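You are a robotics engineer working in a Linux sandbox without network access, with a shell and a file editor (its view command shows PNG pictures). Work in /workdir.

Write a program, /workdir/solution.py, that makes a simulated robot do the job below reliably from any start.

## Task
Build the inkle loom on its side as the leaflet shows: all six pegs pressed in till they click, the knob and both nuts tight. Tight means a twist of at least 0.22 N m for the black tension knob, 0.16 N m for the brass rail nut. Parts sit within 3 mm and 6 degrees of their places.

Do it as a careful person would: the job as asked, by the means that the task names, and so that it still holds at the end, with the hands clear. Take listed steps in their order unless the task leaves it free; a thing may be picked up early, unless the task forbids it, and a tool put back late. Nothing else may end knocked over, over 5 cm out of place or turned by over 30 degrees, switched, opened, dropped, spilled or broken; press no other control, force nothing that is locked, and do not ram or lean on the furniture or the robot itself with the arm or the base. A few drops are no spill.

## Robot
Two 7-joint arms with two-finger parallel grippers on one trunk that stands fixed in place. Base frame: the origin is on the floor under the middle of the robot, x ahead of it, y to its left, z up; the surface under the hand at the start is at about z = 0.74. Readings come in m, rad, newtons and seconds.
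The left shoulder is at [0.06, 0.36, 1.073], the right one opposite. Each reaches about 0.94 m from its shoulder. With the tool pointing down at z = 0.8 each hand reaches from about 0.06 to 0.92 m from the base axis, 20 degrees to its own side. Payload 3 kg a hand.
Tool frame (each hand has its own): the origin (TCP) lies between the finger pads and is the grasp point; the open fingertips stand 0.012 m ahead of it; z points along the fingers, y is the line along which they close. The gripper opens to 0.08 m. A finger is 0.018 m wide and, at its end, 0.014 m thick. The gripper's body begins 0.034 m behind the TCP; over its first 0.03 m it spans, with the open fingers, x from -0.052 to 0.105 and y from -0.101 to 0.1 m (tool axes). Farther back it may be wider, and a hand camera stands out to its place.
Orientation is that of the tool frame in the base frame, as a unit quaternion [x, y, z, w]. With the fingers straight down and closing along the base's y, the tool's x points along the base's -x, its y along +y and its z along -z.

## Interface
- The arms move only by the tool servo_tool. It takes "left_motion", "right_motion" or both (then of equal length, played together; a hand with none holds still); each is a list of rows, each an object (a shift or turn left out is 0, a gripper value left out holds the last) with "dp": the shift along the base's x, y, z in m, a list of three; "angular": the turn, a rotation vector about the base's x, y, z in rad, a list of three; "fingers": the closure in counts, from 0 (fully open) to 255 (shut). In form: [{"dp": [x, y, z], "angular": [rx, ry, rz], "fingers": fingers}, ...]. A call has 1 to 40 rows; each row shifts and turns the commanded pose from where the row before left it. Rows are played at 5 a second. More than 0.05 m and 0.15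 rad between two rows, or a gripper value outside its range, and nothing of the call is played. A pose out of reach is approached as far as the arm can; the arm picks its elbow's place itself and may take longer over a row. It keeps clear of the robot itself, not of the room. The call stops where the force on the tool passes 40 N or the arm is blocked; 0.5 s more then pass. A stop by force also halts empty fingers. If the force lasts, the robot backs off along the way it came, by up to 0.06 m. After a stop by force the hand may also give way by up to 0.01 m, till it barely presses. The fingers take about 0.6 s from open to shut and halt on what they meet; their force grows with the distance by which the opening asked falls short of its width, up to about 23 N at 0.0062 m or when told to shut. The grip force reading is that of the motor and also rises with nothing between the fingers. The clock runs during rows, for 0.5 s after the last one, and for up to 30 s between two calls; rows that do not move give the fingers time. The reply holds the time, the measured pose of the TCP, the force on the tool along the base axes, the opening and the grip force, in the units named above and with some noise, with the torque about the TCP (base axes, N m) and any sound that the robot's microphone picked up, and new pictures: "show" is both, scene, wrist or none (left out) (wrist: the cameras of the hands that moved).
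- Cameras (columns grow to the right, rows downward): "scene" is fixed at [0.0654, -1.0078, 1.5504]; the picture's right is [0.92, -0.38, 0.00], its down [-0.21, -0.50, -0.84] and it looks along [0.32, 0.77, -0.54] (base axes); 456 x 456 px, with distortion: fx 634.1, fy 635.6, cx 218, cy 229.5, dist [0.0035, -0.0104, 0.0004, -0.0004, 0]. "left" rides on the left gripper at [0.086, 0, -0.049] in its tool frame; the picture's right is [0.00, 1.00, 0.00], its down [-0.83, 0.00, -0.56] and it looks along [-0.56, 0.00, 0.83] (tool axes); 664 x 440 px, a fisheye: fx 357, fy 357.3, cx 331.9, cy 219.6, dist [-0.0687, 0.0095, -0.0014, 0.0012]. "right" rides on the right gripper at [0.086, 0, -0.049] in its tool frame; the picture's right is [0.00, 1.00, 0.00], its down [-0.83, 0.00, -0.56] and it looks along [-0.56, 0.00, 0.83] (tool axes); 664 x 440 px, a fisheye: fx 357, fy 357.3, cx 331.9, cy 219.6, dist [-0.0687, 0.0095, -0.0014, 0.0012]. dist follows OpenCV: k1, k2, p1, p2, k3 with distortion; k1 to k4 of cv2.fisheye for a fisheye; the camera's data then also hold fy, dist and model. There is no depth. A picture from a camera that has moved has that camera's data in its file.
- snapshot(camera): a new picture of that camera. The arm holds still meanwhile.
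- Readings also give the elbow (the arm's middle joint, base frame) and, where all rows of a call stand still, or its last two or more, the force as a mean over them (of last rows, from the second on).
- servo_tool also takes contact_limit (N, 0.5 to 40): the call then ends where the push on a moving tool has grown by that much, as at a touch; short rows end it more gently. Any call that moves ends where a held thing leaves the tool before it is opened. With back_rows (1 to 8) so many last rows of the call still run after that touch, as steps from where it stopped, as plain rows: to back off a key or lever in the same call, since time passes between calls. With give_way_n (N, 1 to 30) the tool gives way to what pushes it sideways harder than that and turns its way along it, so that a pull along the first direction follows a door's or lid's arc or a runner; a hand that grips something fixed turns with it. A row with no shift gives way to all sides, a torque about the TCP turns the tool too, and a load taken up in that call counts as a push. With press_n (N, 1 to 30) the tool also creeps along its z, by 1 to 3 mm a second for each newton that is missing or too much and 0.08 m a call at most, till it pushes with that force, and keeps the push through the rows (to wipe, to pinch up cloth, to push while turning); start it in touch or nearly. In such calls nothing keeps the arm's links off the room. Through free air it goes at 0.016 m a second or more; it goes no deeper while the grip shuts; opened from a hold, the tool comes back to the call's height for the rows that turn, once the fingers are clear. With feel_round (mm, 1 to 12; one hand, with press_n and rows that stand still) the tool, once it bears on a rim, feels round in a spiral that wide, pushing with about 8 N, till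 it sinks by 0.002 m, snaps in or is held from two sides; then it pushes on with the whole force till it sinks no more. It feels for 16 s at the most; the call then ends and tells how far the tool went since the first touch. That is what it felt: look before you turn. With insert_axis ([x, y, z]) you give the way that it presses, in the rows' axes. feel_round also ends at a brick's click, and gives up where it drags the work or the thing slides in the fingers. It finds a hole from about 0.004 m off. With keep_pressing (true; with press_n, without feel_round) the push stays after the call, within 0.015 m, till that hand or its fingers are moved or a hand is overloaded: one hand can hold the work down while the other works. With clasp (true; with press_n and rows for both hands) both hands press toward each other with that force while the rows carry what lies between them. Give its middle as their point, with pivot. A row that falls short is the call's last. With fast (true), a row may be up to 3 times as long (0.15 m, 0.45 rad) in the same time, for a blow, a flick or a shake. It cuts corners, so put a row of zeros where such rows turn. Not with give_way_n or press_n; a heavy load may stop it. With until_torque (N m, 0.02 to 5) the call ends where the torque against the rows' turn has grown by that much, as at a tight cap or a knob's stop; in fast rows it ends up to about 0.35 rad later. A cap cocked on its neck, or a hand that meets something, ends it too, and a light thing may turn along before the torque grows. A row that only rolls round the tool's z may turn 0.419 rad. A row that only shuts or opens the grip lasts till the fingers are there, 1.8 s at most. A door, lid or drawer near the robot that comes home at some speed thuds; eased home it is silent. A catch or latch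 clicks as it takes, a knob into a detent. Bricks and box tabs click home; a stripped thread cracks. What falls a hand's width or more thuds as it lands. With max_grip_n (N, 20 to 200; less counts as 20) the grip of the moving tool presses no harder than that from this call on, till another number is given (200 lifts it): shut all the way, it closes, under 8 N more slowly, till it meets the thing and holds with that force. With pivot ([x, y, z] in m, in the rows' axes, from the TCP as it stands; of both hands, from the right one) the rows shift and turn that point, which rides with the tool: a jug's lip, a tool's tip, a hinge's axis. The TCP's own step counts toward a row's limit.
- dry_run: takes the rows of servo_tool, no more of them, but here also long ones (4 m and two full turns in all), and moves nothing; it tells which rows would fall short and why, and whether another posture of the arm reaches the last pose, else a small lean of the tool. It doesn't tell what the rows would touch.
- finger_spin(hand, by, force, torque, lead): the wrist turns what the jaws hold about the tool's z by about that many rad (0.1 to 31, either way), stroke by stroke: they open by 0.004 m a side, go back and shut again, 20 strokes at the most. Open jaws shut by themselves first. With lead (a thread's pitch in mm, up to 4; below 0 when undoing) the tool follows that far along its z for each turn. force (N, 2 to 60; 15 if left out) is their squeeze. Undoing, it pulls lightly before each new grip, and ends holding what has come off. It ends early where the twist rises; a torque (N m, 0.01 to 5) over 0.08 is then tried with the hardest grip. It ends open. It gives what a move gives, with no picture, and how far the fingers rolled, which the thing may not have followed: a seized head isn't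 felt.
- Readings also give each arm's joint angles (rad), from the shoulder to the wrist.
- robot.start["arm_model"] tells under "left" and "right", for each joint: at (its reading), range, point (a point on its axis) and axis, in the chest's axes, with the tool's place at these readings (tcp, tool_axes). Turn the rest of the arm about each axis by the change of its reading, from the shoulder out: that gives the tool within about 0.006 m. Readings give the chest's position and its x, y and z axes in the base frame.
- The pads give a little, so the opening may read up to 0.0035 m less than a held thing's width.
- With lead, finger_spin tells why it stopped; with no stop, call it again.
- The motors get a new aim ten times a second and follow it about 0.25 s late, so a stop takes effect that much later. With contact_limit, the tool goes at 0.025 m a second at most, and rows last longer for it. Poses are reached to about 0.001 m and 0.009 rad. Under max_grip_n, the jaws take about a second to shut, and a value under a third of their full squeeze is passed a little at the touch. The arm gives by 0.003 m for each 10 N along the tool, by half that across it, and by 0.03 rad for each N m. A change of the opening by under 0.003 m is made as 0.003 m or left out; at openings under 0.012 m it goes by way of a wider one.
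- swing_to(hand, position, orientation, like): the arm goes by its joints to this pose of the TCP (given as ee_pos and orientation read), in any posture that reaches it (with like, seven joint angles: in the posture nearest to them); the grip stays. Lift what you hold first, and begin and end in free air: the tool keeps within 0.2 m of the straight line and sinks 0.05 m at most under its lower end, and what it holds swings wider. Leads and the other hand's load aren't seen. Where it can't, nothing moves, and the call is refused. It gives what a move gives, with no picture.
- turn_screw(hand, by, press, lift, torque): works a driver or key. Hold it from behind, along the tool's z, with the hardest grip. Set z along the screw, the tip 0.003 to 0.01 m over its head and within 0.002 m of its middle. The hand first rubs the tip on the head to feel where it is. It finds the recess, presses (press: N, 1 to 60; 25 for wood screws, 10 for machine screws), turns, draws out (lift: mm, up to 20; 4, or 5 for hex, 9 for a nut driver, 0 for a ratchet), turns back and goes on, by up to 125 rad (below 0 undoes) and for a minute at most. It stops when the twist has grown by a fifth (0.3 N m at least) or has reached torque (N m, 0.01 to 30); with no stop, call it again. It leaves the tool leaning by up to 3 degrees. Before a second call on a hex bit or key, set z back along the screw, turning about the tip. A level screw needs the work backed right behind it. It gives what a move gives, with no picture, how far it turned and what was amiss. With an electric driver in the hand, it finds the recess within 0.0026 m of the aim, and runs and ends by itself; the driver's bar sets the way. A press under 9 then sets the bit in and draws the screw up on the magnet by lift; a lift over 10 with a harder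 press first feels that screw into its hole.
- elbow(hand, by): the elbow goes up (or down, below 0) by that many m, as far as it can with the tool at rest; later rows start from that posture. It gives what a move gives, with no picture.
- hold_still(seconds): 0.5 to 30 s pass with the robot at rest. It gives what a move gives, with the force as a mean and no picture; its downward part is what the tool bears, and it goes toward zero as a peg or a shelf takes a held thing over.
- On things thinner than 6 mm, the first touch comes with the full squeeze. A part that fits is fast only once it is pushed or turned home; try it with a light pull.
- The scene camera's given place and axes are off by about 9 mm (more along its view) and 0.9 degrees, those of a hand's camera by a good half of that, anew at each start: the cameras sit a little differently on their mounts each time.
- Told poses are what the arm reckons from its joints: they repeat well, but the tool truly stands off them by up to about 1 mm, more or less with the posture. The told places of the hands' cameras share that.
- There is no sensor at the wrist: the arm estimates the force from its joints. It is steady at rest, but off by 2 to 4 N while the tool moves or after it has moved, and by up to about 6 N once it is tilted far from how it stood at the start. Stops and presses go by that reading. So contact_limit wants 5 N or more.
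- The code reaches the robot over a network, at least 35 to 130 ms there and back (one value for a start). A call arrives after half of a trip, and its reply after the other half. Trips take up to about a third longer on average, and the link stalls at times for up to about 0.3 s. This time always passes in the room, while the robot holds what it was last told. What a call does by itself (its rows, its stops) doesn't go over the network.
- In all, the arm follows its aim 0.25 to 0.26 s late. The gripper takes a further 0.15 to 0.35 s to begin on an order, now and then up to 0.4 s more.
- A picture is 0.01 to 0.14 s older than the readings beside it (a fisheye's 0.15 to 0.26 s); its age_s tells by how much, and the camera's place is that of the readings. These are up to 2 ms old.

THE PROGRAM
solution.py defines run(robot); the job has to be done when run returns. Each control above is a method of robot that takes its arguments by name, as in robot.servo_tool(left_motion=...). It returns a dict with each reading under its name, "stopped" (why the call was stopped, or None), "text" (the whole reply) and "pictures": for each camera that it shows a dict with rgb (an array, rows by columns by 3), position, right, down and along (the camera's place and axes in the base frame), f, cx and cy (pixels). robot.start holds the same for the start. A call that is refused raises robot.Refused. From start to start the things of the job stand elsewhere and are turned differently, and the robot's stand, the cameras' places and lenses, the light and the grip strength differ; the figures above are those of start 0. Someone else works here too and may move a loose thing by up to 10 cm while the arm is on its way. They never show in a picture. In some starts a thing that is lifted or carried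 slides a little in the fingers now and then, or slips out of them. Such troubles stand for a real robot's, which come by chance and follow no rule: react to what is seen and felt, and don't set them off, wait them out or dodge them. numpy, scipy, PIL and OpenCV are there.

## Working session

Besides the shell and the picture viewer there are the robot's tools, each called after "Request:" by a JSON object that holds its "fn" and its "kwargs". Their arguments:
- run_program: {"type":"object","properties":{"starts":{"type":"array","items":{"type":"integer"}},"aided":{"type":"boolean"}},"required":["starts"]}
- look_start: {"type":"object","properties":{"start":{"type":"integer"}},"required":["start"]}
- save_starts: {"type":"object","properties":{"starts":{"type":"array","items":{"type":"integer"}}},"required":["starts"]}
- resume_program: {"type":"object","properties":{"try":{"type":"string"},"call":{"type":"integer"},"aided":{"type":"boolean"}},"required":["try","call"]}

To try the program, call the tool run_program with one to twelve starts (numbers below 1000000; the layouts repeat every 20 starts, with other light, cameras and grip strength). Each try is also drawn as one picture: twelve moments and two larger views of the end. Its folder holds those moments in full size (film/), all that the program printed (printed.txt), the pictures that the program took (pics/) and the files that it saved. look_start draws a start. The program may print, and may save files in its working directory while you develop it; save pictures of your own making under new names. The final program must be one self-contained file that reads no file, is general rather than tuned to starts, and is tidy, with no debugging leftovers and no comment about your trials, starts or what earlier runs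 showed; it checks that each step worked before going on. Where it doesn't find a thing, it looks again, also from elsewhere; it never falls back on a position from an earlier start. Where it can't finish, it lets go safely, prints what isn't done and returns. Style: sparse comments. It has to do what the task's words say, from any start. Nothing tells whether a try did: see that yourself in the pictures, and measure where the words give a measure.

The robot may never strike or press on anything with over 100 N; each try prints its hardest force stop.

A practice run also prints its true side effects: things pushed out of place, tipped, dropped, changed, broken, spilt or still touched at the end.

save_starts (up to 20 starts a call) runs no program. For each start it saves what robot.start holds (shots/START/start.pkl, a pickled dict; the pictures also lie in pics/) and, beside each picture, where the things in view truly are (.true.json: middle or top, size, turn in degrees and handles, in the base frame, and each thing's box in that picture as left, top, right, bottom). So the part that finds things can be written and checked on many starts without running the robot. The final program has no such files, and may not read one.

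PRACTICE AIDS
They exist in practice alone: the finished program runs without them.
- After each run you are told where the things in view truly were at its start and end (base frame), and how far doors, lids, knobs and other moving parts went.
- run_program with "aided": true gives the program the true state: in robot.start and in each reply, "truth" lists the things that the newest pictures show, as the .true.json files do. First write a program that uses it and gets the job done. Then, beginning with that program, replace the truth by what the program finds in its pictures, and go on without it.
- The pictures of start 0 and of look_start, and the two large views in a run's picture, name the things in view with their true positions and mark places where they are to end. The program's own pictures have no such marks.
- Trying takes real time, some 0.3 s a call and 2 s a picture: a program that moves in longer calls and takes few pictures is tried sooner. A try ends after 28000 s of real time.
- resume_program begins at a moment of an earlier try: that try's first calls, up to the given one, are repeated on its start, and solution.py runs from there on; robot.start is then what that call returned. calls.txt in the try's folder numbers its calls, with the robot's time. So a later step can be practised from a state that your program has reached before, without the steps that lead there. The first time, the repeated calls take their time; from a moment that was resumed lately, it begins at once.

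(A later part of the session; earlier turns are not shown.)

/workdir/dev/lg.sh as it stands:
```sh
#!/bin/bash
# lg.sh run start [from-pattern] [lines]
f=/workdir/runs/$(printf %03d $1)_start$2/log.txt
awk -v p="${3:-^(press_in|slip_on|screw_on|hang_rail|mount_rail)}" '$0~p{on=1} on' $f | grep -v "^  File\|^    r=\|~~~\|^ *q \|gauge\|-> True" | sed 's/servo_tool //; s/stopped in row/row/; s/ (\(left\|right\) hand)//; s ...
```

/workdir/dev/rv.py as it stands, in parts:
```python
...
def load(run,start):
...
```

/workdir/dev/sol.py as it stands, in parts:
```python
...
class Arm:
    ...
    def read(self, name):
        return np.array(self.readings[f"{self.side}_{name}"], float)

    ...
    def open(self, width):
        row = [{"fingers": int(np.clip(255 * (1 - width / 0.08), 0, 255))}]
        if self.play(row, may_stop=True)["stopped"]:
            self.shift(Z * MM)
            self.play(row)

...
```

Request:
{"fn": "run_program", "kwargs": {"starts": [1,2,4,5,6,7,8,11,14,16], "aided": true}}

```text
start 1: the program ran to its end; ended at 763 s after 645 calls; force stops 0; side effects: none; picture: runs/021_start1/film.png
truly, at the start (base frame, m): loom frame middle [0.595, 0.075, 0.812], turned -90.0 degrees; steel loom washer middle [0.5, -0.175, 0.758], turned -90.0 degrees; dark tension sleeve middle [0.479, -0.279, 0.785], turned -62.0 degrees; dark side rail middle [0.429, 0.075, 0.763], turned -90.0 degrees; warp peg middle [0.509, 0.4, 0.801], turned -90.0 degrees; warp peg middle [0.509, 0.345, 0.801], turned -90.0 degrees; warp peg middle [0.569, 0.4, 0.801], turned -90.0 degrees; warp peg middle [0.569, 0.345, 0.801], turned -90.0 degrees; warp peg middle [0.629, 0.4, 0.801], turned -90.0 degrees; warp peg middle [0.629, 0.345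, 0.801], turned -90.0 degrees; black tension knob middle [0.638, -0.161, 0.758], turned 97.0 degrees; brass rail nut middle [0.662, -0.227, 0.758], turned 104.0 degrees; brass rail nut middle [0.627, -0.294, 0.758], turned -167.0 degrees; green project board middle [0.559, 0.075, 0.748], turned -90.0 degrees; warp peg holder middle [0.569, 0.372, 0.759], turned -90.0 degrees; loom leaflet middle [0.886, 0.031, 0.873], turned -102.0 degrees
truly, at the end (base frame, m): loom frame middle [0.595, 0.076, 0.812], turned -90.0 degrees; steel loom washer middle [0.499, -0.175, 0.758], turned -90.0 degrees; dark tension sleeve middle [0.478, -0.279, 0.785], turned -62.0 degrees; dark side rail middle [0.429, 0.075, 0.763], turned -90.0 degrees; warp peg middle [0.668, 0.11, 0.803], turned -89.0 degrees; warp peg middle [0.668, -0.054, 0.803], turned -90.0 degrees; warp peg middle [0.523, 0.011, 0.803], turned -90.0 degrees; warp peg middle [0.605, -0.054, 0.802], turned -90.0 degrees; warp peg middle [0.523, 0.111, 0.804], turned -89.0 degrees; warp peg middle [0.605, 0.111, 0.803], turned -90.0 degrees; black tension knob middle [0.637, -0.161, 0.758], turned 97.0 degrees; brass rail nut middle [0.661, -0.227, 0.758], turned 104.0 degrees; brass rail nut middle [0.626, -0.294, 0.758], turned -167.0 degrees; warp peg holder middle [0.569, 0.373, 0.759], turned -90.0 degrees
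Trying again, as the fingers missed the washer.
Trying again, as the fingers missed the washer.
Trying again, as the fingers missed the washer.
Trying again, as the fingers missed the washer.
Trying again, as the fingers missed the washer.
Giving up, as the fingers missed the washer. Not done: washer, sleeve, knob, rail, nut, nut.

start 2: the program ran to its end; ended at 2057 s after 1241 calls; force stops 0; side effects: none; picture: runs/021_start2/film.png
truly, at the start (base frame, m): loom frame middle [0.492, 0.011, 0.812], turned -78.0 degrees; steel loom washer middle [0.375, -0.223, 0.758], turned -90.0 degrees; dark tension sleeve middle [0.396, -0.336, 0.785], turned -175.0 degrees; dark side rail middle [0.272, 0.159, 0.76], turned 95.0 degrees; warp peg middle [0.385, 0.352, 0.801], turned -90.0 degrees; warp peg middle [0.385, 0.297, 0.801], turned -90.0 degrees; warp peg middle [0.445, 0.352, 0.801], turned -90.0 degrees; warp peg middle [0.445, 0.297, 0.801], turned -90.0 degrees; warp peg middle [0.505, 0.352, 0.801], turned -90.0 degrees; warp peg middle [0.505, 0.297, 0.801], turned -90.0 degrees; black tension knob middle [0.558, -0.295, 0.758], turned 124.0 degrees; brass rail nut middle [0.528, -0.37, 0.752], turned 3.0 degrees; brass rail nut middle [0.563, -0.224, 0.758], turned 22.0 degrees; warp peg holder middle [0.445, 0.324, 0.759], turned -90.0 degrees; loom leaflet middle [0.752, -0.083, 0.873], turned -91.0 degrees; green project board middle [0.435, 0.027, 0.748], turned -90.0 degrees
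truly, at the end (base frame, m): loom frame middle [0.483, 0.0, 0.812], turned -80.0 degrees; steel loom washer middle [0.502, 0.131, 0.77], turned -81.0 degrees; dark tension sleeve middle [0.502, 0.131, 0.807], turned -176.0 degrees; dark side rail middle [0.413, -0.011, 0.855], turned 100.0 degrees; warp peg middle [0.55, 0.048, 0.803], turned -121.0 degrees; warp peg middle [0.578, -0.115, 0.803], turned -91.0 degrees; warp peg middle [0.488, 0.037, 0.804], turned -92.0 degrees; warp peg middle [0.516, -0.126, 0.803], turned -92.0 degrees; warp peg middle [0.407, 0.022, 0.803], turned -106.0 degrees; warp peg middle [0.424, -0.076, 0.803], turned -91.0 degrees; brass rail nut middle [0.441, -0.17, 0.869], turned -3.0 degrees; brass rail nut middle [0.385, 0.145, 0.869], turned 2.0 degrees; swift arm middle [0.53, 0.742, 0.748], turned -90.0 degrees; swift knob middle [0.64, 0.667, 0.757], turned -90.0 degrees; brass collar middle [0.64, 0.737, 0.746], turned -90.0 degrees; warp peg holder middle [0.445, 0.323, 0.759], turned -90.0 degrees
Trying again, as the frame is not where it was.
Trying again, as the frame is not where it was.
Trying again, as the frame is not where it was.
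Trying again, as the frame is not where it was.
Trying again, as the frame is not where it was.
The loom is built.

start 4: the program ran to its end; ended at 1116 s after 825 calls; force stops 0; side effects: none; picture: runs/021_start4/film.png
truly, at the start (base frame, m): loom frame middle [0.571, 0.127, 0.812], turned -90.0 degrees; steel loom washer middle [0.475, -0.123, 0.758], turned -90.0 degrees; dark tension sleeve middle [0.482, -0.287, 0.754], turned 179.0 degrees; dark side rail middle [0.385, -0.001, 0.762], turned 80.0 degrees; warp peg middle [0.485, 0.452, 0.801], turned -90.0 degrees; warp peg middle [0.485, 0.397, 0.801], turned -90.0 degrees; warp peg middle [0.545, 0.452, 0.801], turned -90.0 degrees; warp peg middle [0.545, 0.397, 0.801], turned -90.0 degrees; warp peg middle [0.605, 0.452, 0.801], turned -90.0 degrees; warp peg middle [0.605, 0.397, 0.801], turned -90.0 degrees; black tension knob middle [0.654, -0.212, 0.758], turned 119.0 degrees; brass rail nut middle [0.676, -0.147, 0.758], turned 100.0 degrees; brass rail nut middle [0.541, -0.157, 0.758], turned 88.0 degrees; warp peg holder middle [0.545, 0.424, 0.759], turned -90.0 degrees; loom leaflet middle [0.888, 0.129, 0.873], turned -92.0 degrees; green project board middle [0.535, 0.127, 0.748], turned -90.0 degrees
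truly, at the end (base frame, m): loom frame middle [0.57, 0.13, 0.812], turned -91.0 degrees; steel loom washer middle [0.615, 0.254, 0.77], turned -91.0 degrees; dark tension sleeve middle [0.614, 0.254, 0.807], turned 2.0 degrees; dark side rail middle [0.385, -0.002, 0.762], turned 80.0 degrees; warp peg middle [0.645, 0.163, 0.803], turned -91.0 degrees; warp peg middle [0.641, -0.002, 0.803], turned -91.0 degrees; warp peg middle [0.498, 0.067, 0.803], turned -91.0 degrees; warp peg middle [0.578, 0.0, 0.803], turned -91.0 degrees; warp peg middle [0.5, 0.167, 0.803], turned -91.0 degrees; warp peg middle [0.582, 0.165, 0.803], turned -91.0 degrees; black tension knob middle [0.615, 0.254, 0.85], turned 96.0 degrees; brass rail nut middle [0.676, -0.147, 0.758], turned 100.0 degrees; brass rail nut middle [0.541, -0.157, 0.758], turned 88.0 degrees; warp peg holder middle [0.545, 0.424, 0.759], turned -90.0 degrees; swift arm middle [0.63, 0.842, 0.748], turned -90.0 degrees
Trying again, as the knob is not where it was.
Trying again, as the fingers can't get at the rail.
Trying again, as the fingers can't get at the rail.
Trying again, as the fingers can't get at the rail.
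Trying again, as the fingers can't get at the rail.
Trying again, as the fingers can't get at the rail.
Giving up, as the fingers can't get at the rail. Not done: rail, nut, nut.

start 5: the program ran to its end; ended at 1207 s after 886 calls; force stops 0; side effects: none; picture: runs/021_start5/film.png
truly, at the start (base frame, m): loom frame middle [0.471, -0.073, 0.812], turned -90.0 degrees; steel loom washer middle [0.375, -0.323, 0.758], turned -90.0 degrees; dark tension sleeve middle [0.502, -0.341, 0.785], turned -38.0 degrees; dark side rail middle [0.329, -0.022, 0.763], turned 85.0 degrees; warp peg middle [0.385, 0.252, 0.801], turned -90.0 degrees; warp peg middle [0.385, 0.197, 0.801], turned -90.0 degrees; warp peg middle [0.445, 0.252, 0.801], turned -90.0 degrees; warp peg middle [0.445, 0.197, 0.801], turned -90.0 degrees; warp peg middle [0.505, 0.252, 0.801], turned -90.0 degrees; warp peg middle [0.505, 0.197, 0.801], turned -90.0 degrees; black tension knob middle [0.408, -0.456, 0.75], turned -32.0 degrees; brass rail nut middle [0.366, -0.381, 0.758], turned 111.0 degrees; brass rail nut middle [0.541, -0.283, 0.758], turned 12.0 degrees; green project board middle [0.435, -0.073, 0.748], turned -90.0 degrees; warp peg holder middle [0.445, 0.225, 0.759], turned -90.0 degrees; loom leaflet middle [0.781, -0.051, 0.873], turned -101.0 degrees
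truly, at the end (base frame, m): loom frame middle [0.47, -0.076, 0.812], turned -91.0 degrees; steel loom washer middle [0.514, 0.048, 0.77], turned -91.0 degrees; dark tension sleeve middle [0.515, 0.048, 0.807], turned -38.0 degrees; dark side rail middle [0.329, -0.022, 0.763], turned 85.0 degrees; warp peg middle [0.545, -0.042, 0.803], turned -91.0 degrees; warp peg middle [0.542, -0.207, 0.802], turned -76.0 degrees; warp peg middle [0.482, -0.041, 0.803], turned -91.0 degrees; warp peg middle [0.479, -0.206, 0.803], turned -90.0 degrees; warp peg middle [0.4, -0.04, 0.803], turned -91.0 degrees; warp peg middle [0.398, -0.14, 0.803], turned -91.0 degrees; black tension knob middle [0.514, 0.048, 0.85], turned 35.0 degrees; brass rail nut middle [0.366, -0.381, 0.758], turned 111.0 degrees; brass rail nut middle [0.541, -0.283, 0.758], turned 12.0 degrees; swift arm middle [0.53, 0.642, 0.748], turned -90.0 degrees
Trying again, as the fingers can't get at the rail.
Trying again, as the fingers can't get at the rail.
Trying again, as the fingers can't get at the rail.
Trying again, as the fingers can't get at the rail.
Trying again, as the fingers can't get at the rail.
Giving up, as the fingers can't get at the rail. Not done: rail, nut, nut.

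start 6: the program ran to its end; ended at 1738 s after 1015 calls; force stops 0; side effects: none; picture: runs/021_start6/film.png
truly, at the start (base frame, m): loom frame middle [0.468, 0.061, 0.812], turned 91.0 degrees; steel loom washer middle [0.375, -0.173, 0.758], turned -90.0 degrees; dark tension sleeve middle [0.579, -0.223, 0.785], turned 172.0 degrees; dark side rail middle [0.26, 0.058, 0.752], turned -89.0 degrees; warp peg middle [0.385, 0.402, 0.801], turned -90.0 degrees; warp peg middle [0.385, 0.347, 0.801], turned -90.0 degrees; warp peg middle [0.445, 0.402, 0.801], turned -90.0 degrees; warp peg middle [0.445, 0.347, 0.801], turned -90.0 degrees; warp peg middle [0.505, 0.402, 0.801], turned -90.0 degrees; warp peg middle [0.505, 0.347, 0.801], turned -90.0 degrees; black tension knob middle [0.359, -0.237, 0.758], turned 178.0 degrees; brass rail nut middle [0.424, -0.157, 0.758], turned 46.0 degrees; brass rail nut middle [0.355, -0.307, 0.748], turned -63.0 degrees; loom leaflet middle [0.777, 0.036, 0.873], turned -94.0 degrees; warp peg holder middle [0.445, 0.374, 0.759], turned -90.0 degrees; green project board middle [0.435, 0.077, 0.748], turned -90.0 degrees
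truly, at the end (base frame, m): loom frame middle [0.466, 0.066, 0.812], turned 88.0 degrees; steel loom washer middle [0.42, -0.058, 0.77], turned -91.0 degrees; dark tension sleeve middle [0.42, -0.058, 0.807], turned 169.0 degrees; dark side rail middle [0.537, 0.064, 0.855], turned -92.0 degrees; warp peg middle [0.454, 0.031, 0.803], turned -92.0 degrees; warp peg middle [0.536, 0.029, 0.803], turned -92.0 degrees; warp peg middle [0.459, 0.196, 0.803], turned -122.0 degrees; warp peg middle [0.539, 0.129, 0.803], turned -92.0 degrees; warp peg middle [0.396, 0.198, 0.804], turned -92.0 degrees; warp peg middle [0.391, 0.033, 0.803], turned -92.0 degrees; black tension knob middle [0.42, -0.058, 0.85], turned 156.0 degrees; brass rail nut middle [0.532, -0.096, 0.869], turned -33.0 degrees; brass rail nut middle [0.542, 0.224, 0.869], turned -76.0 degrees; warp peg holder middle [0.445, 0.375, 0.759], turned -90.0 degrees
Trying again, as the frame is not where it was.
The loom is built.

start 7: the program ran to its end; ended at 979 s after 710 calls; force stops 0; side effects: none; picture: runs/021_start7/film.png
truly, at the start (base frame, m): loom frame middle [0.462, 0.067, 0.812], turned -91.0 degrees; steel loom washer middle [0.362, -0.181, 0.758], turned -91.0 degrees; dark tension sleeve middle [0.558, -0.207, 0.785], turned 148.0 degrees; dark side rail middle [0.296, 0.07, 0.763], turned -91.0 degrees; warp peg middle [0.382, 0.394, 0.801], turned -91.0 degrees; warp peg middle [0.381, 0.339, 0.801], turned -91.0 degrees; warp peg middle [0.442, 0.393, 0.801], turned -91.0 degrees; warp peg middle [0.441, 0.338, 0.801], turned -91.0 degrees; warp peg middle [0.502, 0.392, 0.801], turned -91.0 degrees; warp peg middle [0.501, 0.337, 0.801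], turned -91.0 degrees; black tension knob middle [0.486, -0.183, 0.758], turned -71.0 degrees; brass rail nut middle [0.569, -0.151, 0.758], turned -87.0 degrees; brass rail nut middle [0.418, -0.318, 0.748], turned 56.0 degrees; warp peg holder middle [0.441, 0.365, 0.759], turned -91.0 degrees; green project board middle [0.426, 0.068, 0.748], turned -91.0 degrees; loom leaflet middle [0.738, 0.002, 0.873], turned -97.0 degrees
truly, at the end (base frame, m): loom frame middle [0.461, 0.067, 0.812], turned -93.0 degrees; steel loom washer middle [0.509, 0.19, 0.77], turned -92.0 degrees; dark tension sleeve middle [0.508, 0.189, 0.807], turned 147.0 degrees; dark side rail middle [0.296, 0.07, 0.763], turned -91.0 degrees; warp peg middle [0.537, 0.098, 0.803], turned -93.0 degrees; warp peg middle [0.528, -0.067, 0.803], turned -123.0 degrees; warp peg middle [0.387, 0.005, 0.803], turned -78.0 degrees; warp peg middle [0.465, -0.064, 0.803], turned -92.0 degrees; warp peg middle [0.392, 0.105, 0.803], turned -107.0 degrees; warp peg middle [0.474, 0.101, 0.803], turned -92.0 degrees; black tension knob middle [0.509, 0.189, 0.85], turned -93.0 degrees; brass rail nut middle [0.569, -0.151, 0.758], turned -87.0 degrees; brass rail nut middle [0.418, -0.318, 0.748], turned 56.0 degrees; swift arm middle [0.53, 0.792, 0.748], turned -90.0 degrees; warp peg holder middle [0.441, 0.365, 0.759], turned -91.0 degrees
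Trying again, as the fingers can't get at the rail.
Trying again, as the fingers can't get at the rail.
Trying again, as the fingers can't get at the rail.
Trying again, as the fingers can't get at the rail.
Trying again, as the fingers can't get at the rail.
Giving up, as the fingers can't get at the rail. Not done: rail, nut, nut.

start 8: the program ran to its end; ended at 1357 s after 995 calls; force stops 0; side effects: none; picture: runs/021_start8/film.png
truly, at the start (base frame, m): loom frame middle [0.462, 0.024, 0.812], turned -91.0 degrees; steel loom washer middle [0.364, -0.225, 0.758], turned -91.0 degrees; dark tension sleeve middle [0.548, -0.273, 0.785], turned 143.0 degrees; dark side rail middle [0.296, 0.026, 0.763], turned -91.0 degrees; warp peg middle [0.38, 0.35, 0.801], turned -91.0 degrees; warp peg middle [0.379, 0.295, 0.801], turned -91.0 degrees; warp peg middle [0.44, 0.349, 0.801], turned -91.0 degrees; warp peg middle [0.439, 0.294, 0.801], turned -91.0 degrees; warp peg middle [0.5, 0.349, 0.801], turned -91.0 degrees; warp peg middle [0.499, 0.294, 0.801], turned -91.0 degrees; black tension knob middle [0.403, -0.285, 0.758], turned 97.0 degrees; brass rail nut middle [0.563, -0.207, 0.758], turned -72.0 degrees; brass rail nut middle [0.517, -0.322, 0.758], turned -142.0 degrees; warp peg holder middle [0.439, 0.322, 0.759], turned -91.0 degrees; green project board middle [0.426, 0.025, 0.748], turned -91.0 degrees; swift knob middle [0.64, 0.667, 0.757], turned -90.0 degrees
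truly, at the end (base frame, m): loom frame middle [0.438, 0.037, 0.812], turned -100.0 degrees; steel loom washer middle [0.501, 0.153, 0.77], turned -98.0 degrees; dark tension sleeve middle [0.5, 0.153, 0.807], turned 133.0 degrees; dark side rail middle [0.296, 0.026, 0.763], turned -91.0 degrees; warp peg middle [0.516, 0.059, 0.802], turned -99.0 degrees; warp peg middle [0.489, -0.104, 0.803], turned -100.0 degrees; warp peg middle [0.454, 0.069, 0.803], turned -99.0 degrees; warp peg middle [0.427, -0.093, 0.802], turned -99.0 degrees; warp peg middle [0.374, 0.083, 0.802], turned -100.0 degrees; warp peg middle [0.357, -0.015, 0.803], turned -99.0 degrees; black tension knob middle [0.5, 0.153, 0.85], turned 55.0 degrees; brass rail nut middle [0.563, -0.207, 0.758], turned -72.0 degrees; brass rail nut middle [0.517, -0.322, 0.758], turned -142.0 degrees; swift arm middle [0.53, 0.742, 0.748], turned -90.0 degrees; warp peg holder middle [0.439, 0.322, 0.759], turned -91.0 degrees
Trying again, as the peg is not home.
Trying again, as the peg is not home.
Trying again, as the knob is not where it was.
Trying again, as the frame is not where it was.
Trying again, as the fingers can't get at the rail.
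Trying again, as the fingers can't get at the rail.
Trying again, as the fingers can't get at the rail.
Trying again, as the fingers can't get at the rail.
Trying again, as the fingers can't get at the rail.
Giving up, as the fingers can't get at the rail. Not done: rail, nut, nut.

start 11: the program ran to its end; ended at 1114 s after 828 calls; force stops 0; side effects: none; picture: runs/021_start11/film.png
truly, at the start (base frame, m): loom frame middle [0.492, -0.076, 0.812], turned -87.0 degrees; steel loom washer middle [0.425, -0.323, 0.758], turned -90.0 degrees; dark tension sleeve middle [0.626, -0.165, 0.785], turned -106.0 degrees; dark side rail middle [0.315, -0.023, 0.754], turned -90.0 degrees; warp peg middle [0.435, 0.252, 0.801], turned -90.0 degrees; warp peg middle [0.435, 0.197, 0.801], turned -90.0 degrees; warp peg middle [0.495, 0.252, 0.801], turned -90.0 degrees; warp peg middle [0.495, 0.197, 0.801], turned -90.0 degrees; warp peg middle [0.555, 0.252, 0.801], turned -90.0 degrees; warp peg middle [0.555, 0.197, 0.801], turned -90.0 degrees; black tension knob middle [0.468, -0.458, 0.75], turned 4.0 degrees; brass rail nut middle [0.522, -0.346, 0.758], turned -164.0 degrees; brass rail nut middle [0.607, -0.415, 0.758], turned -155.0 degrees; loom leaflet middle [0.797, -0.109, 0.873], turned -91.0 degrees; warp peg holder middle [0.495, 0.225, 0.759], turned -90.0 degrees; green project board middle [0.485, -0.073, 0.748], turned -90.0 degrees
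truly, at the end (base frame, m): loom frame middle [0.481, -0.074, 0.812], turned -93.0 degrees; steel loom washer middle [0.529, 0.049, 0.77], turned -96.0 degrees; dark tension sleeve middle [0.529, 0.049, 0.807], turned -112.0 degrees; dark side rail middle [0.315, -0.023, 0.754], turned -90.0 degrees; warp peg middle [0.557, -0.043, 0.803], turned -95.0 degrees; warp peg middle [0.549, -0.208, 0.803], turned -95.0 degrees; warp peg middle [0.494, -0.04, 0.803], turned -95.0 degrees; warp peg middle [0.486, -0.204, 0.803], turned -95.0 degrees; warp peg middle [0.412, -0.035, 0.803], turned -81.0 degrees; warp peg middle [0.407, -0.135, 0.803], turned -171.0 degrees; black tension knob middle [0.53, 0.049, 0.85], turned 22.0 degrees; brass rail nut middle [0.522, -0.346, 0.758], turned -164.0 degrees; brass rail nut middle [0.607, -0.415, 0.758], turned -155.0 degrees; swift arm middle [0.58, 0.642, 0.748], turned -90.0 degrees; swift knob middle [0.69, 0.567, 0.757], turned -90.0 degrees; white glide washer middle [0.69, 0.717, 0.755], turned -90.0 degrees
Trying again, as the knob is not where it was.
Trying again, as the frame is not where it was.
Trying again, as the fingers can't get at the rail.
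Trying again, as the fingers can't get at the rail.
Trying again, as the fingers can't get at the rail.
Trying again, as the fingers can't get at the rail.
Trying again, as the fingers can't get at the rail.
Giving up, as the fingers can't get at the rail. Not done: rail, nut, nut.

start 14: the program ran to its end; ended at 1229 s after 892 calls; force stops 0; side effects: none; picture: runs/021_start14/film.png
truly, at the start (base frame, m): loom frame middle [0.623, -0.024, 0.812], turned -89.0 degrees; steel loom washer middle [0.533, -0.276, 0.758], turned -89.0 degrees; dark tension sleeve middle [0.717, -0.315, 0.785], turned 39.0 degrees; dark side rail middle [0.419, -0.264, 0.752], turned -89.0 degrees; warp peg middle [0.53, 0.299, 0.801], turned -89.0 degrees; warp peg middle [0.531, 0.244, 0.801], turned -89.0 degrees; warp peg middle [0.59, 0.3, 0.801], turned -89.0 degrees; warp peg middle [0.591, 0.245, 0.801], turned -89.0 degrees; warp peg middle [0.65, 0.301, 0.801], turned -89.0 degrees; warp peg middle [0.651, 0.246, 0.801], turned -89.0 degrees; black tension knob middle [0.649, -0.294, 0.758], turned 103.0 degrees; brass rail nut middle [0.578, -0.37, 0.758], turned -145.0 degrees; brass rail nut middle [0.695, -0.417, 0.752], turned -175.0 degrees; warp peg holder middle [0.591, 0.272, 0.759], turned -89.0 degrees; green project board middle [0.587, -0.025, 0.748], turned -89.0 degrees
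truly, at the end (base frame, m): loom frame middle [0.602, -0.022, 0.812], turned -100.0 degrees; steel loom washer middle [0.665, 0.095, 0.77], turned -100.0 degrees; dark tension sleeve middle [0.665, 0.095, 0.807], turned 27.0 degrees; dark side rail middle [0.418, -0.264, 0.752], turned -89.0 degrees; warp peg middle [0.681, 0.0, 0.803], turned -99.0 degrees; warp peg middle [0.652, -0.163, 0.802], turned -100.0 degrees; warp peg middle [0.619, 0.011, 0.803], turned -100.0 degrees; warp peg middle [0.538, 0.025, 0.802], turned -100.0 degrees; warp peg middle [0.521, -0.073, 0.803], turned -116.0 degrees; black tension knob middle [0.665, 0.094, 0.85], turned 59.0 degrees; brass rail nut middle [0.578, -0.371, 0.758], turned -145.0 degrees; brass rail nut middle [0.695, -0.417, 0.752], turned -175.0 degrees
Trying again, as the frame is not where it was.
Trying again, as the frame is not where it was.
Trying again, as the frame is not where it was.
Trying again, as the frame is not where it was.
Trying again, as the frame is not where it was.
Giving up, as the frame is not where it was. Not done: knob, rail, nut, nut.

start 16: the program ran to its end; ended at 1799 s after 1095 calls; force stops 0; side effects: none; picture: runs/021_start16/film.png
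truly, at the start (base frame, m): loom frame middle [0.656, -0.002, 0.812], turned 81.0 degrees; steel loom washer middle [0.525, -0.273, 0.758], turned -90.0 degrees; dark tension sleeve middle [0.585, -0.338, 0.785], turned 107.0 degrees; dark side rail middle [0.468, 0.26, 0.758], turned 94.0 degrees; warp peg middle [0.535, 0.302, 0.801], turned -90.0 degrees; warp peg middle [0.535, 0.247, 0.801], turned -90.0 degrees; warp peg middle [0.595, 0.302, 0.801], turned -90.0 degrees; warp peg middle [0.595, 0.247, 0.801], turned -90.0 degrees; warp peg middle [0.655, 0.302, 0.801], turned -90.0 degrees; warp peg middle [0.655, 0.247, 0.801], turned -90.0 degrees; black tension knob middle [0.516, -0.372, 0.758], turned -70.0 degrees; brass rail nut middle [0.638, -0.365, 0.758], turned -56.0 degrees; brass rail nut middle [0.663, -0.416, 0.748], turned -116.0 degrees; green project board middle [0.585, -0.023, 0.748], turned -90.0 degrees; warp peg holder middle [0.595, 0.274, 0.759], turned -90.0 degrees; loom leaflet middle [0.909, 0.023, 0.873], turned -87.0 degrees
truly, at the end (base frame, m): loom frame middle [0.647, -0.008, 0.812], turned 81.0 degrees; steel loom washer middle [0.587, -0.125, 0.77], turned -92.0 degrees; dark tension sleeve middle [0.586, -0.125, 0.807], turned 101.0 degrees; dark side rail middle [0.718, -0.02, 0.855], turned 81.0 degrees; warp peg middle [0.631, -0.041, 0.803], turned -89.0 degrees; warp peg middle [0.569, -0.031, 0.803], turned -73.0 degrees; warp peg middle [0.595, 0.132, 0.803], turned -90.0 degrees; warp peg middle [0.657, 0.122, 0.803], turned -90.0 degrees; black tension knob middle [0.586, -0.125, 0.85], turned -85.0 degrees; brass rail nut middle [0.692, -0.177, 0.869], turned -43.0 degrees; brass rail nut middle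 [0.743, 0.139, 0.869], turned -137.0 degrees
Trying again, as the sleeve slipped out of the fingers.
Trying again, as the nut slipped out of the fingers.
The loom is built.
```

```bash
cd /workdir && grep -h -A0 PROBE runs/021_start{4,5,6,7,16}/log.txt | sed 's/^ *//' | cut -c1-230; dev/lg.sh 21 1 "^slip_on" 22 | grep -v "recognise \(nut\|kno\|sle\)"; dev/lg.sh 21 14 "^screw_on" 75 | grep -v "recognise \(nut\|was\|sle\)"
```

```text
PROBE free 24:0.08 42:0.11 64:-0.01 84:-0.07 66:0.00 50:-0.02 30:-0.09 7:-0.10
PROBE grip 30.9 0.0367 -0.2
PROBE knob 6:-0.06 14:-0.04 26:-0.06 36:-0.16 46:-0.14 52:-0.14 62:0.10 71:0.30 105:-0.05 131:0.20 164:0.25 187:0.54 220:0.43 246:0.26 242:-0.18 220:-0.38 201:-0.14
--
PROBE free 17:0.01 41:0.02 58:0.02 83:0.02 65:0.00 43:0.03 20:0.10 2:0.12
PROBE grip 28.1 0.0368 0.2
PROBE knob 6:0.22 10:0.28 22:0.32 33:0.26 41:0.42 52:0.24 62:0.37 73:0.28 100:0.37 129:0.37 155:0.45 188:0.45 218:0.38 251:0.24 244:-0.03 221:-0.08 198:0.02
--
PROBE free 15:0.04 32:0.04 52:-0.05 73:-0.02 56:-0.01 38:0.01 15:0.00 -2:-0.02
PROBE grip 33.4 0.0367 -0.07
PROBE knob 8:0.06 13:0.02 24:0.09 33:0.17 41:0.07 57:-0.02 61:0.00 69:0.12 102:0.09 134:-0.08 161:0.20 192:0.27 217:0.12 251:0.31 242:-0.26 220:0.03 199:-0.28
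--
PROBE free 24:-0.04 39:-0.05 57:-0.07 82:-0.03 63:-0.02 47:-0.05 24:-0.04 8:-0.07
PROBE grip 32.7 0.023 -0.07
PROBE nut 5:0.02 14:-0.03 22:0.12 29:0.11 45:0.10 53:0.06 62:0.09 72:0.06 104:0.14 136:0.03 168:0.02 194:-0.03 226:-0.12 258:-0.10 240:-0.14 216:-0.02 200:-0.07
--
PROBE free 17:-0.02 41:0.04 59:0.02 82:-0.01 63:-0.01 45:-0.13 21:-0.07 5:-0.10
PROBE grip 33.9 0.0372 0.24
PROBE knob 3:0.23 11:0.29 25:0.03 31:0.36 45:0.25 49:0.15 64:0.09 72:-0.01 104:0.07 134:0.25 164:0.10 192:0.07 230:-0.21 256:0.22 244:-0.27 224:-0.08 204:-0.31
--
PROBE free 18:0.07 42:0.15 60:0.16 81:0.08 65:0.10 46:0.05 25:-0.07 7:-0.05
PROBE grip 29.0 0.0367 0.11
PROBE knob 7:0.27 18:0.17 26:0.29 39:0.37 48:0.20 61:0.27 67:0.23 80:0.13 107:0.03 138:0.09 169:-0.06 201:-0.07 234:-0.04 261:0.03 248:-0.16 227:-0.18 208:-0.19
--
PROBE free 17:-0.01 43:0.08 60:0.00 77:0.05 60:0.08 43:-0.03 26:0.00 0:0.10
PROBE grip 29.5 0.0235 0.04
PROBE nut 7:0.14 15:0.16 24:0.12 36:0.13 49:0.02 56:0.13 69:0.15 77:0.09 107:0.04 138:0.11 163:0.06 195:0.22 229:0.13 253:0.09 245:0.10 224:0.01 203:0.09
slip_on washer (-125, 113) #369p34
 fetch washer (-125, 113) #369p34
  find washer #369p34
   examine washer #369p34
    recognise washer q0.53 [ 500.2 -174.5 758.6] err[0.2 0.5 0.6] tilt 0.0/0
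  pick washer left yaw-2.36 pitch0.00 lean0.00 local[ 0. 0. 11.6] m-0.22 #384p36
   fit washer q0.62 moved [-0.4 -0.4 -1.1]  err[-0.2 0.1 -0.6] tilt 0.0/0 p38
   TROUBLE the fingers missed the washer [#411 p38]
recover washer (-125, 113) #411p38
 find_plate frame #411p38
  match frame #417p39
   fit frame q0.56 moved [ 0.6 -2.2 -0.1] turn [ 0. -0. 1.8] err[ 0.6 0.6 -0.6] tilt 0.0/0 p39
slip_on washer (-125, 113) #417p39
 fetch washer (-125, 113) #417p39
  find washer #417p39
   examine washer #417p39
    recognise washer q0.54 [ 500. -174.6 758.4] err[0. 0.4 0.4] tilt 0.0/0
  pick washer left yaw-2.36 pitch0.00 lean-0.00 local[ 0. 0. 11.6] m-0.22 #431p41
   fit washer q0.61 moved [-0.1 -0.5 -1.3]  err[-0. -0.1 -0.9] tilt 0.0/0 p43
screw_on knob (-125, 113) #540p54
 fetch knob (-125, 113) #540p54
  find knob #540p54
   examine knob #540p54
    recognise knob q0.54 [ 648.8 -293.6 761.2] err[-0.2 0.4 0.2] tilt 0.0/0
  pick knob right yaw0.00 pitch0.00 lean-0.00 local[0. 0. 4.] m0.17 #552p56
   fit knob q0.53 moved [ 0.1 -0.1 0.3]  err[-0.1 0.3 0.5] tilt 0.0/0 p58
 engage right (-125, 113) #576p58
  fit_best knob q0.53 moved [-0. -0.5 0.3] turn [-0.1 -0.4] err[-1.3 0.6 -0.1] tilt 0.4/0 p59
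  fit frame q0.46 moved [-0.1 0.2 -0.2]  err[-1.1 0.2 -0.8] tilt 0.0/0 p59
  #591 right [661.5 102.3 865.1] F [-1.5, -1.4, 1.7] Tz 0.17 w 0.0367 row 3: touch
  #592 finger_spin right [662.6 102.3 862. ] F [-1.7, -0.6, 0.9] Tz 0.11 w 0.0568 fingers rolled: 12.566 strokes: 5
  fit frame q0.52 moved [-0. 0.4 0.1] turn [-0. 0. -0.3] err[-1.1 0.3 -0.7] tilt 0.0/0 p60
  fit_best knob q0.53 moved [111.2 126.1 89.8] turn [-0. -0.1] err[-0.9 0.5 0.6] tilt 0.1/0 p60
  -> 5.291
  #597 finger_spin right [662.4 101.9 859.8] F [-1.7, -1.4, 0.0] Tz 0.02 w 0.0568 fingers rolled: 12.566 strokes: 5
  fit frame q0.49 moved [-0.2 -0.2 0.2] turn [-0. 0. -0.2] err[-1.3 0.8 -0.5] tilt 0.0/0 p61
  fit_best knob q0.56 moved [111.7 125.8 87.2] turn [0.2 0.1] err[-0.6 0. 0.2] tilt 0.2/0 p61
  -> 2.703
  #601 finger_spin right [662.3 101.6 858.4] F [-2.0, -0.7, 1.9] Tz 0.17 w 0.0568 fingers rolled: 12.566 strokes: 5
  fit frame q0.47 moved [-0.1 0.5 0. ] turn [ 0. 0. -0.2] err[-1.4 1. -0.5] tilt 0.0/0 p62
  fit_best knob q0.57 moved [112.3 125.5 84.7] turn [ 0.1 -0.4] err[-0.1 0.2 0.6] tilt 0.4/0 p62
  -> 0.165
  #610 finger_spin right [663.1 101.6 857.4] F [-1.5, -2.4, 0.2] Tz 0.08 w 0.0568 the twist at the wrist rose to the torque asked for fingers rolled: 
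  fit frame q0.41 moved [-1.1 0.1 0. ] turn [ 0. 0. -0.2] err[-1.4 0.9 -0.5] tilt 0.0/0 p63
  fit_best knob q0.54 moved [112.6 125.5 84.6] turn [ 0.3 -0.3] err[-0.9 0.2 0.6] tilt 0.4/0 p63
  -> 0.088
  fit frame q0.49 moved [ 0.8 -0.3 -0. ] turn [0. 0. 0.2] err[-0.6 0.9 -0.5] tilt 0.0/0 p64
  fit_best knob q0.52 moved [111.9 125.7 84.5] turn [ 0.7 -0.5] err[-0.8 0.1 0.5] tilt 0.8/0 p64
  -> -0.004
straddle knob (-125, 113) 4 #615p64
  fit frame q0.48 moved [-0.1 -2.5 0.2] turn [-0. 0. 0.2] err[-0.7 -1.5 -0.3] tilt 0.0/0 p65
  fit_best knob q0.56 moved [111.9 126.3 83.4] turn [-0.1 0.2] err[-0.8 -1.8 -0.4] tilt 0.2/0 p65
  -> -1.084
PROBE free 16:0.13 39:0.14 56:0.12 74:0.07 60:0.07 42:0.12 19:0.06 2:0.05
PROBE grip 40.2 0.0369 0.22
PROBE knob 4:0.02 14:0.23 26:0.37 29:0.47 41:0.20 52:0.36 65:0.11 76:0.35 103:0.41 130:0.42 159:0.33 193:0.55 219:0.26 247:0.51 241:0.17 222:0.28 202:
 fit frame q0.11 moved [-2.4 -1.3 -0.1] turn [0. 0. 0.1] err[11.9 -8.7 -0.4] tilt 0.0/0 p66
 TROUBLE the frame is not where it was [#683 p66]
recover knob (-125, 113) #683p66
 find_plate frame #683p66
  match frame #691p67
   fit frame q0.60 moved [0.6 0.4 0.2]  err[ 0.2 0.1 -0.3] tilt 0.0/0 p67
screw_on knob (-125, 113) #691p67
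 straddle knob (-125, 113) 4 #691p67
   fit frame q0.48 moved [-1. -1.6 -0.2]  err[-0.8 -1.6 -0.6] tilt 0.0/0 p68
   fit_best knob q0.58 moved [125.5 113. 83.8] turn [ 0.2 -0.3] err[-0.9 -1.2 -0.3] tilt 0.3/0 p68
   -> -0.685
  #708 finger_spin left [662. 99.7 857. ] F [0.3, 1.9, -0.3] Tz 0.16 w 0.057 the twist at the wrist rose to the torque asked for fingers rolled: 0.035
  fit frame q0.39 moved [ 0. -0.2 0.1] turn [-0. 0. 0.1] err[-0.8 -1.7 -0.5] tilt 0.0/0 p69
  TROUBLE the frame is not where it was [#710 p69]
recover knob (-125, 113) #710p69
 find_plate frame #710p69
  match frame #719p70
   fit frame q0.59 moved [0.6 0.5 0.1] turn [-0. -0. 0.1] err[ 0.2 0.2 -0.4] tilt 0.0/0 p70
screw_on knob (-125, 113) #719p70
 straddle knob (-125, 113) 4 #719p70
   fit frame q0.53 moved [-0.5 -2. -0.5] turn [-0. 0. 0.1] err[-0.3 -1.7 -0.8] tilt 0.0/0 p71
   fit_best knob q0.54 moved [125. 113. 84.] turn [ 0.2 -0.6] err[-0.9 -1.4 -0.4] tilt 0.7/0 p71
   -> -0.549
  #731 finger_spin left [660.9 99.9 857. ] F [0.5, 0.6, 1.5] Tz -0.01 w 0.057 the twist at the wrist rose to the torque asked for fingers rolled: 0.01
  fit frame q0.55 moved [ 0.1 -0. 0. ] turn [-0. 0. -0.2] err[-0.2 -2. -0.8] tilt 0.0/0 p72
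  fit_best knob q0.55 moved [125.2 112.7 84.8] turn [0.2 0.2] err[-1.7 -0.9 0.4] tilt 0.3/0 p72
  -> 0.274
  fit frame q0.55 moved [ 0. -0.2 -0.1]  err[-0.2 -2.3 -1. ] tilt 0.0/0 p73
  fit_best knob q0.56 moved [125.6 112.5 83.6] turn [ 0. -0.1] err[-1.2 -1.2 -0.8] tilt 0.1/0 p73
  -> -0.878
straddle knob (-125, 113) 4 #736p73
  fit frame q0.38 moved [-0.7 0.4 0.4] turn [-0. 0. -0.2] err[-0.9 -2.1 -0.6] tilt 0.0/0 p74
  TROUBLE the frame is not where it was [#742 p74]
recover knob (-125, 113) #742p74
 find_plate frame #742p74
  match frame #751p75
```

```bash
cd /workdir/dev && cat > t4.py <<'E'
import pickle,re,sys,numpy as np
run=int(sys.argv[1])
for s in sys.argv[2:]:
    d=pickle.load(open(f'../runs/{run:03d}_start{s}/views.pkl','rb')); V={v['n']:v for v in d['views']}
    L=open(f'../runs/{run:03d}_start{s}/log.txt').read().split('\n'); print('start',s); out=[]
    for l in L:
        if 'finger_spin' in l: out.append('|spin%s %s'%('*' if 'twist' in l else '',re.search(r'rolled: ([-\d.]+)',l)[1]))
        if 'PROBE grip' in l: out.append('|PROBE')
        if l.startswith('screw_on'): out.append('\n  '+l[9:13])
        m=re.search(r'fit frame.* p(\d+)$',l)
        if m and out and out[-1][0]=='|':
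            T=V[int(m[1])]['truth']; P=V[int(m[1])]['T'][:3,3]
            f=[t for t in T if t['name']=='loom frame'][0]
            k=[t for t in T if t['name'] in('black tension knob','brass rail nut') and t['centre'][2]>0.84]
            k=min(k,key=lambda t:np.linalg.norm(t['centre']-P))
            out.append('z%.0f f%d rel%d'%(k['centre'][2]*1000,f['yaw'],(k['yaw']-f['yaw'])%360))
    print(*out)
E
python3 t4.py 21 4 5 6 7 16 2 8; grep -m3 -A0 "twist" ../runs/021_start16/log.txt; grep -h "finger_spin" ../runs/021_start16/calls.txt | head -2
```

```text
start 4

  knob 
  knob |spin 12.566 z855 f-91 rel207 |spin 12.566 z853 f-90 rel206 |spin 12.566 z850 f-91 rel206 |spin* 0.192 z850 f-91 rel193 |PROBE z850 f-91 rel187
start 5

  knob |spin 12.566 z855 f-90 rel148 |spin 12.566 z853 f-90 rel148 |spin 12.566 z850 f-91 rel148 |spin* 0.035 z850 f-91 rel133 |PROBE z850 f-91 rel126
start 6

  knob |spin 12.566 z855 f90 rel87 |spin 12.566 z853 f89 rel87 |spin 12.566 z850 f89 rel86 |spin* 0.035 z850 f89 rel79 |PROBE z850 f89 rel67 
  nut  |spin 12.566 z874 f88 rel319 
  nut  |spin 12.566 z872 f89 rel315 |spin 12.566 z870 f88 rel316 |spin* 6.894 z869 f88 rel241 |PROBE z869 f88 rel238 
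  nut  |spin 12.566 z873 f88 rel214 |spin 12.566 z871 f88 rel215 |spin 12.566 z869 f88 rel214 |spin* 1.85 z869 f88 rel196
start 7

  knob |spin 12.566 z855 f-92 rel20 |spin 12.566 z853 f-92 rel19 |spin 12.566 z850 f-92 rel19 |spin* 0.192 z850 f-92 rel359 |PROBE z850 f-93 rel0
start 16

  knob |spin 12.566 z855 f81 rel210 |spin 12.566 z853 f81 rel214 |spin 12.566 z850 f81 rel213 |spin* 0.192 z850 f81 rel193 |PROBE z850 f81 rel193 
  nut  
  nut  |spin 12.566 z873 f81 rel254 |spin 12.566 z871 f81 rel254 |spin 12.566 z869 f80 rel255 |spin* 10.647 z869 f80 rel237 |PROBE z869 f80 rel236 
  nut  |spin 12.566 z873 f80 rel172 |spin 12.566 z871 f81 rel171 |spin 12.566 z869 f81 rel171 |spin 12.566 z869 f81 rel143 |spin* 7.191 z869 f81 rel142
start 2

  knob |spin 12.566 z855 f-79 rel203 |spin 12.566 z853 f-79 rel202 |spin 12.566 z850 f-79 rel201 |spin* 0.419 z850 f-79 rel186 |PROBE z850 f-79 rel185 
  nut  |spin 12.566 z873 f-79 rel101 |spin 12.566 z871 f-79 rel101 |spin 12.566 z869 f-79 rel104 |spin* 10.018 z869 f-79 rel82 |PROBE z869 f-80 rel83 
  nut  
  nut  
  nut  
  nut  
  nut  
  nut  |spin 12.566 z873 f-80 rel93 |spin 12.566 z871 f-80 rel92 |spin 12.566 z869 f-80 rel92 |spin* 0.192 z869 f-80 rel77
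start 8

  knob 
  knob |spin 12.566 z855 f-90 rel190 |spin 12.566 z853 f-90 rel191 |spin 12.566 z850 f-90 rel190 |spin* 0.192 z850 f-90 rel169 |PROBE z850 f-95 rel162 
  knob |spin* 0.0 z850 f-95 rel162 |PROBE z850 f-100 rel155
  #591 finger_spin right [ 591.7 -123.3  858.2] F [0.8, -2.2, -1.2] Tz 0.04 w 0.0571 the twist at the wrist rose to the torque asked for fingers rolled: 0.192 strokes: 2
--
  #888 finger_spin right [ 693.6 -179.9  875.8] F [1.2, -2.4, -0.7] Tz 0.13 w 0.036 the twist at the wrist rose to the torque asked for fingers rolled: 10.647 strokes: 6
--
  #1087 finger_spin left [742.8 137.9 875.2] F [0.1, 0.4, 1.2] Tz 0.18 w 0.0371 the twist at the wrist rose to the torque asked for fingers rolled: 7.191 strokes: 6
568 664.1 s finger_spin
577 723.2 s finger_spin
```

```bash
cd /workdir && grep -h "pick washer" -A3 runs/021_start{2,4,5,6,7,8,11,14,16}/log.txt | grep "pick\|fit\|#.* w " | cut -c1-130; sed -n 398,411p runs/021_start1/calls.txt | tr '\n' ';'; for s in 4 8 11; do grep -B4 "knob is not where" runs/021_start$s/log.txt | cut -c1-130; done; grep -h -B1 "frame is not where" runs/021_start{2,6,8,11}/log.txt | grep fit | cut -c1-130
```

```text
  pick washer right yaw0.79 pitch0.00 lean-0.00 local[ 0.   0.  11.6] m-0.15 [#379 p36 t451]
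   fit washer q0.60 moved [ 0.1 -0.2 -0. ] turn [ 0. -0.  0.] err[-0.4 -0.6  0.3] tilt 0.0/0 p38
  pick washer left yaw-1.31 pitch0.00 lean-0.00 local[ 0.   0.  11.6] m-0.17 [#406 p37 t431]
   fit washer q0.54 moved [ 0.2 -1.7 -0.5] turn [-0.  0.  0.] err[ 1.  -0.7  0.5] tilt 0.0/0 p39
  pick washer left yaw-2.88 pitch0.00 lean-0.00 local[0. 0. 4.] m-0.35 [#385 p36 t449]
   fit washer q0.58 moved [ 0.1  0.2 -0.4] turn [ 0. -0. -0.] err[-0.   0.   0.1] tilt 0.0/0 p38
  pick washer left yaw-2.88 pitch0.00 lean0.00 local[0. 0. 4.] m0.15 [#380 p38 t453]
   fit washer q0.59 moved [-0.5 -0.3 -0.8] turn [-0.  0. -0.] err[ 0.3 -0.6 -0.2] tilt 0.0/0 p40
  pick washer left yaw0.26 pitch0.00 lean-0.00 local[0. 0. 4.] m-0.13 [#372 p36 t433]
   fit washer q0.60 moved [0.3 0.1 0. ] turn [ 0. -0.  0.] err[-0.9 -0.7  0.6] tilt 0.0/0 p38
  pick washer left yaw0.26 pitch0.00 lean0.00 local[0. 0. 4.] m-0.15 [#511 p50 t596]
   fit washer q0.60 moved [1.7 0.4 0.4] turn [ 0.  0. -0.] err[1.  1.5 0.8] tilt 0.0/0 p52
  pick washer right yaw1.31 pitch0.00 lean0.00 local[ 0.   0.  11.6] m-0.09 [#365 p36 t413]
   fit washer q0.62 moved [ 0.6  0.1 -0.5] turn [0. 0. 0.] err[ 0.5  0.8 -0.8] tilt 0.0/0 p38
  pick washer right yaw0.52 pitch0.00 lean-0.00 local[ 0.  0. 10.] m-0.18 [#393 p36 t425]
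   fit washer q0.59 moved [ 0.1  0.2 -0.1] turn [ 0. -0.  0.] err[-0.5 -0.2  0.2] tilt 0.0/0 p38
  pick washer right yaw-0.26 pitch0.00 lean-0.00 local[0. 0. 4.] m0.27 [#380 p36 t407]
   fit washer q0.58 moved [-0.   0.1 -0.2] turn [-0. -0.  0.] err[-0.5  0.2  0.4] tilt 0.0/0 p38
398 427.5 s servo_tool;399 429.9 s servo_tool;400 430.9 s hold_still;401 431.0 s snapshot;402 433.4 s servo_tool;403 434.1 s servo_tool;404 434.9 s servo_tool;405 435.6 s servo_tool;406 436.4 s servo_tool;407 437.1 s servo_tool;408 437.9 s servo_tool;409 439.6 s servo_tool;410 441.7 s servo_tool;411 442.8 s servo_tool;  pick knob right yaw0.26 pitch0.00 lean0.00 local[0. 0. 4.] m0.15 [#519 p49 t577]
   fit knob q0.25 moved [ 0.6 -1.  -0.8] turn [0. 0. 0.] err[ 26.8 -64.3  -0. ] tilt 0.0/0 p51
   q knob 0.61
   q knob 0.01
   TROUBLE the knob is not where it was [#533 p51]
  pick knob right yaw0.26 pitch0.00 lean0.00 local[0. 0. 4.] m0.18 [#620 p62 t742]
   fit knob q0.20 moved [ 0.2 -0.2 -0.8] turn [ 0. -0.  0.] err[60.  -4.2 -0.1] tilt 0.0/0 p64
   q knob 0.56
   q knob 0.03
   TROUBLE the knob is not where it was [#633 p64]
  pick knob right yaw-1.50 pitch0.16 lean0.00 local[-0.6  0.   4. ] m0.31 [#469 p48 t541]
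   fit knob q0.30 moved [-1.3 -0.6  1.2] turn [-0.2  0.6  0.1] err[-30.6  41.5   2.3] tilt 8.8/0 p50
   q knob 0.66
   q knob 0.05
   TROUBLE the knob is not where it was [#483 p50]
  fit frame q0.37 moved [ 1.7 -0.3 -0.2] turn [-0.  0.  1.] err[-3.  -0.3 -1.1] tilt 0.0/0 p87
  fit frame q0.37 moved [-1.4 -0.6 -0.6] turn [-0.   0.   0.9] err[-3.  -0.5 -1.2] tilt 0.0/0 p93
  fit frame q0.35 moved [-1.4 -0.8 -0.6] turn [-0.   0.   0.9] err[-3.  -0.4 -1.1] tilt 0.0/0 p99
  fit frame q0.39 moved [-0.9 -0.6 -0.6] turn [-0.   0.   0.9] err[-2.7 -0.4 -1.1] tilt 0.0/0 p105
  fit frame q0.36 moved [-1.4 -0.8 -0.7] turn [-0.   0.   0.9] err[-3.1 -0.5 -1.3] tilt 0.0/0 p111
  fit frame q0.40 moved [-0.  -1.2  0.1] turn [-0.  -0.  -0.2] err[ 1.7  0.  -0.3] tilt 0.0/0 p85
 fit frame q0.21 moved [-9.3  6.7 -0.2] turn [-0.  -0.  -3.6] err[ 2.6 -1.7 -0.1] tilt 0.0/0 p79
 fit frame q0.24 moved [-6.8  7.8 -0.4] turn [ 0.  -0.  -3.4] err[ 2.3  1.8 -1.9] tilt 0.0/0 p65
```

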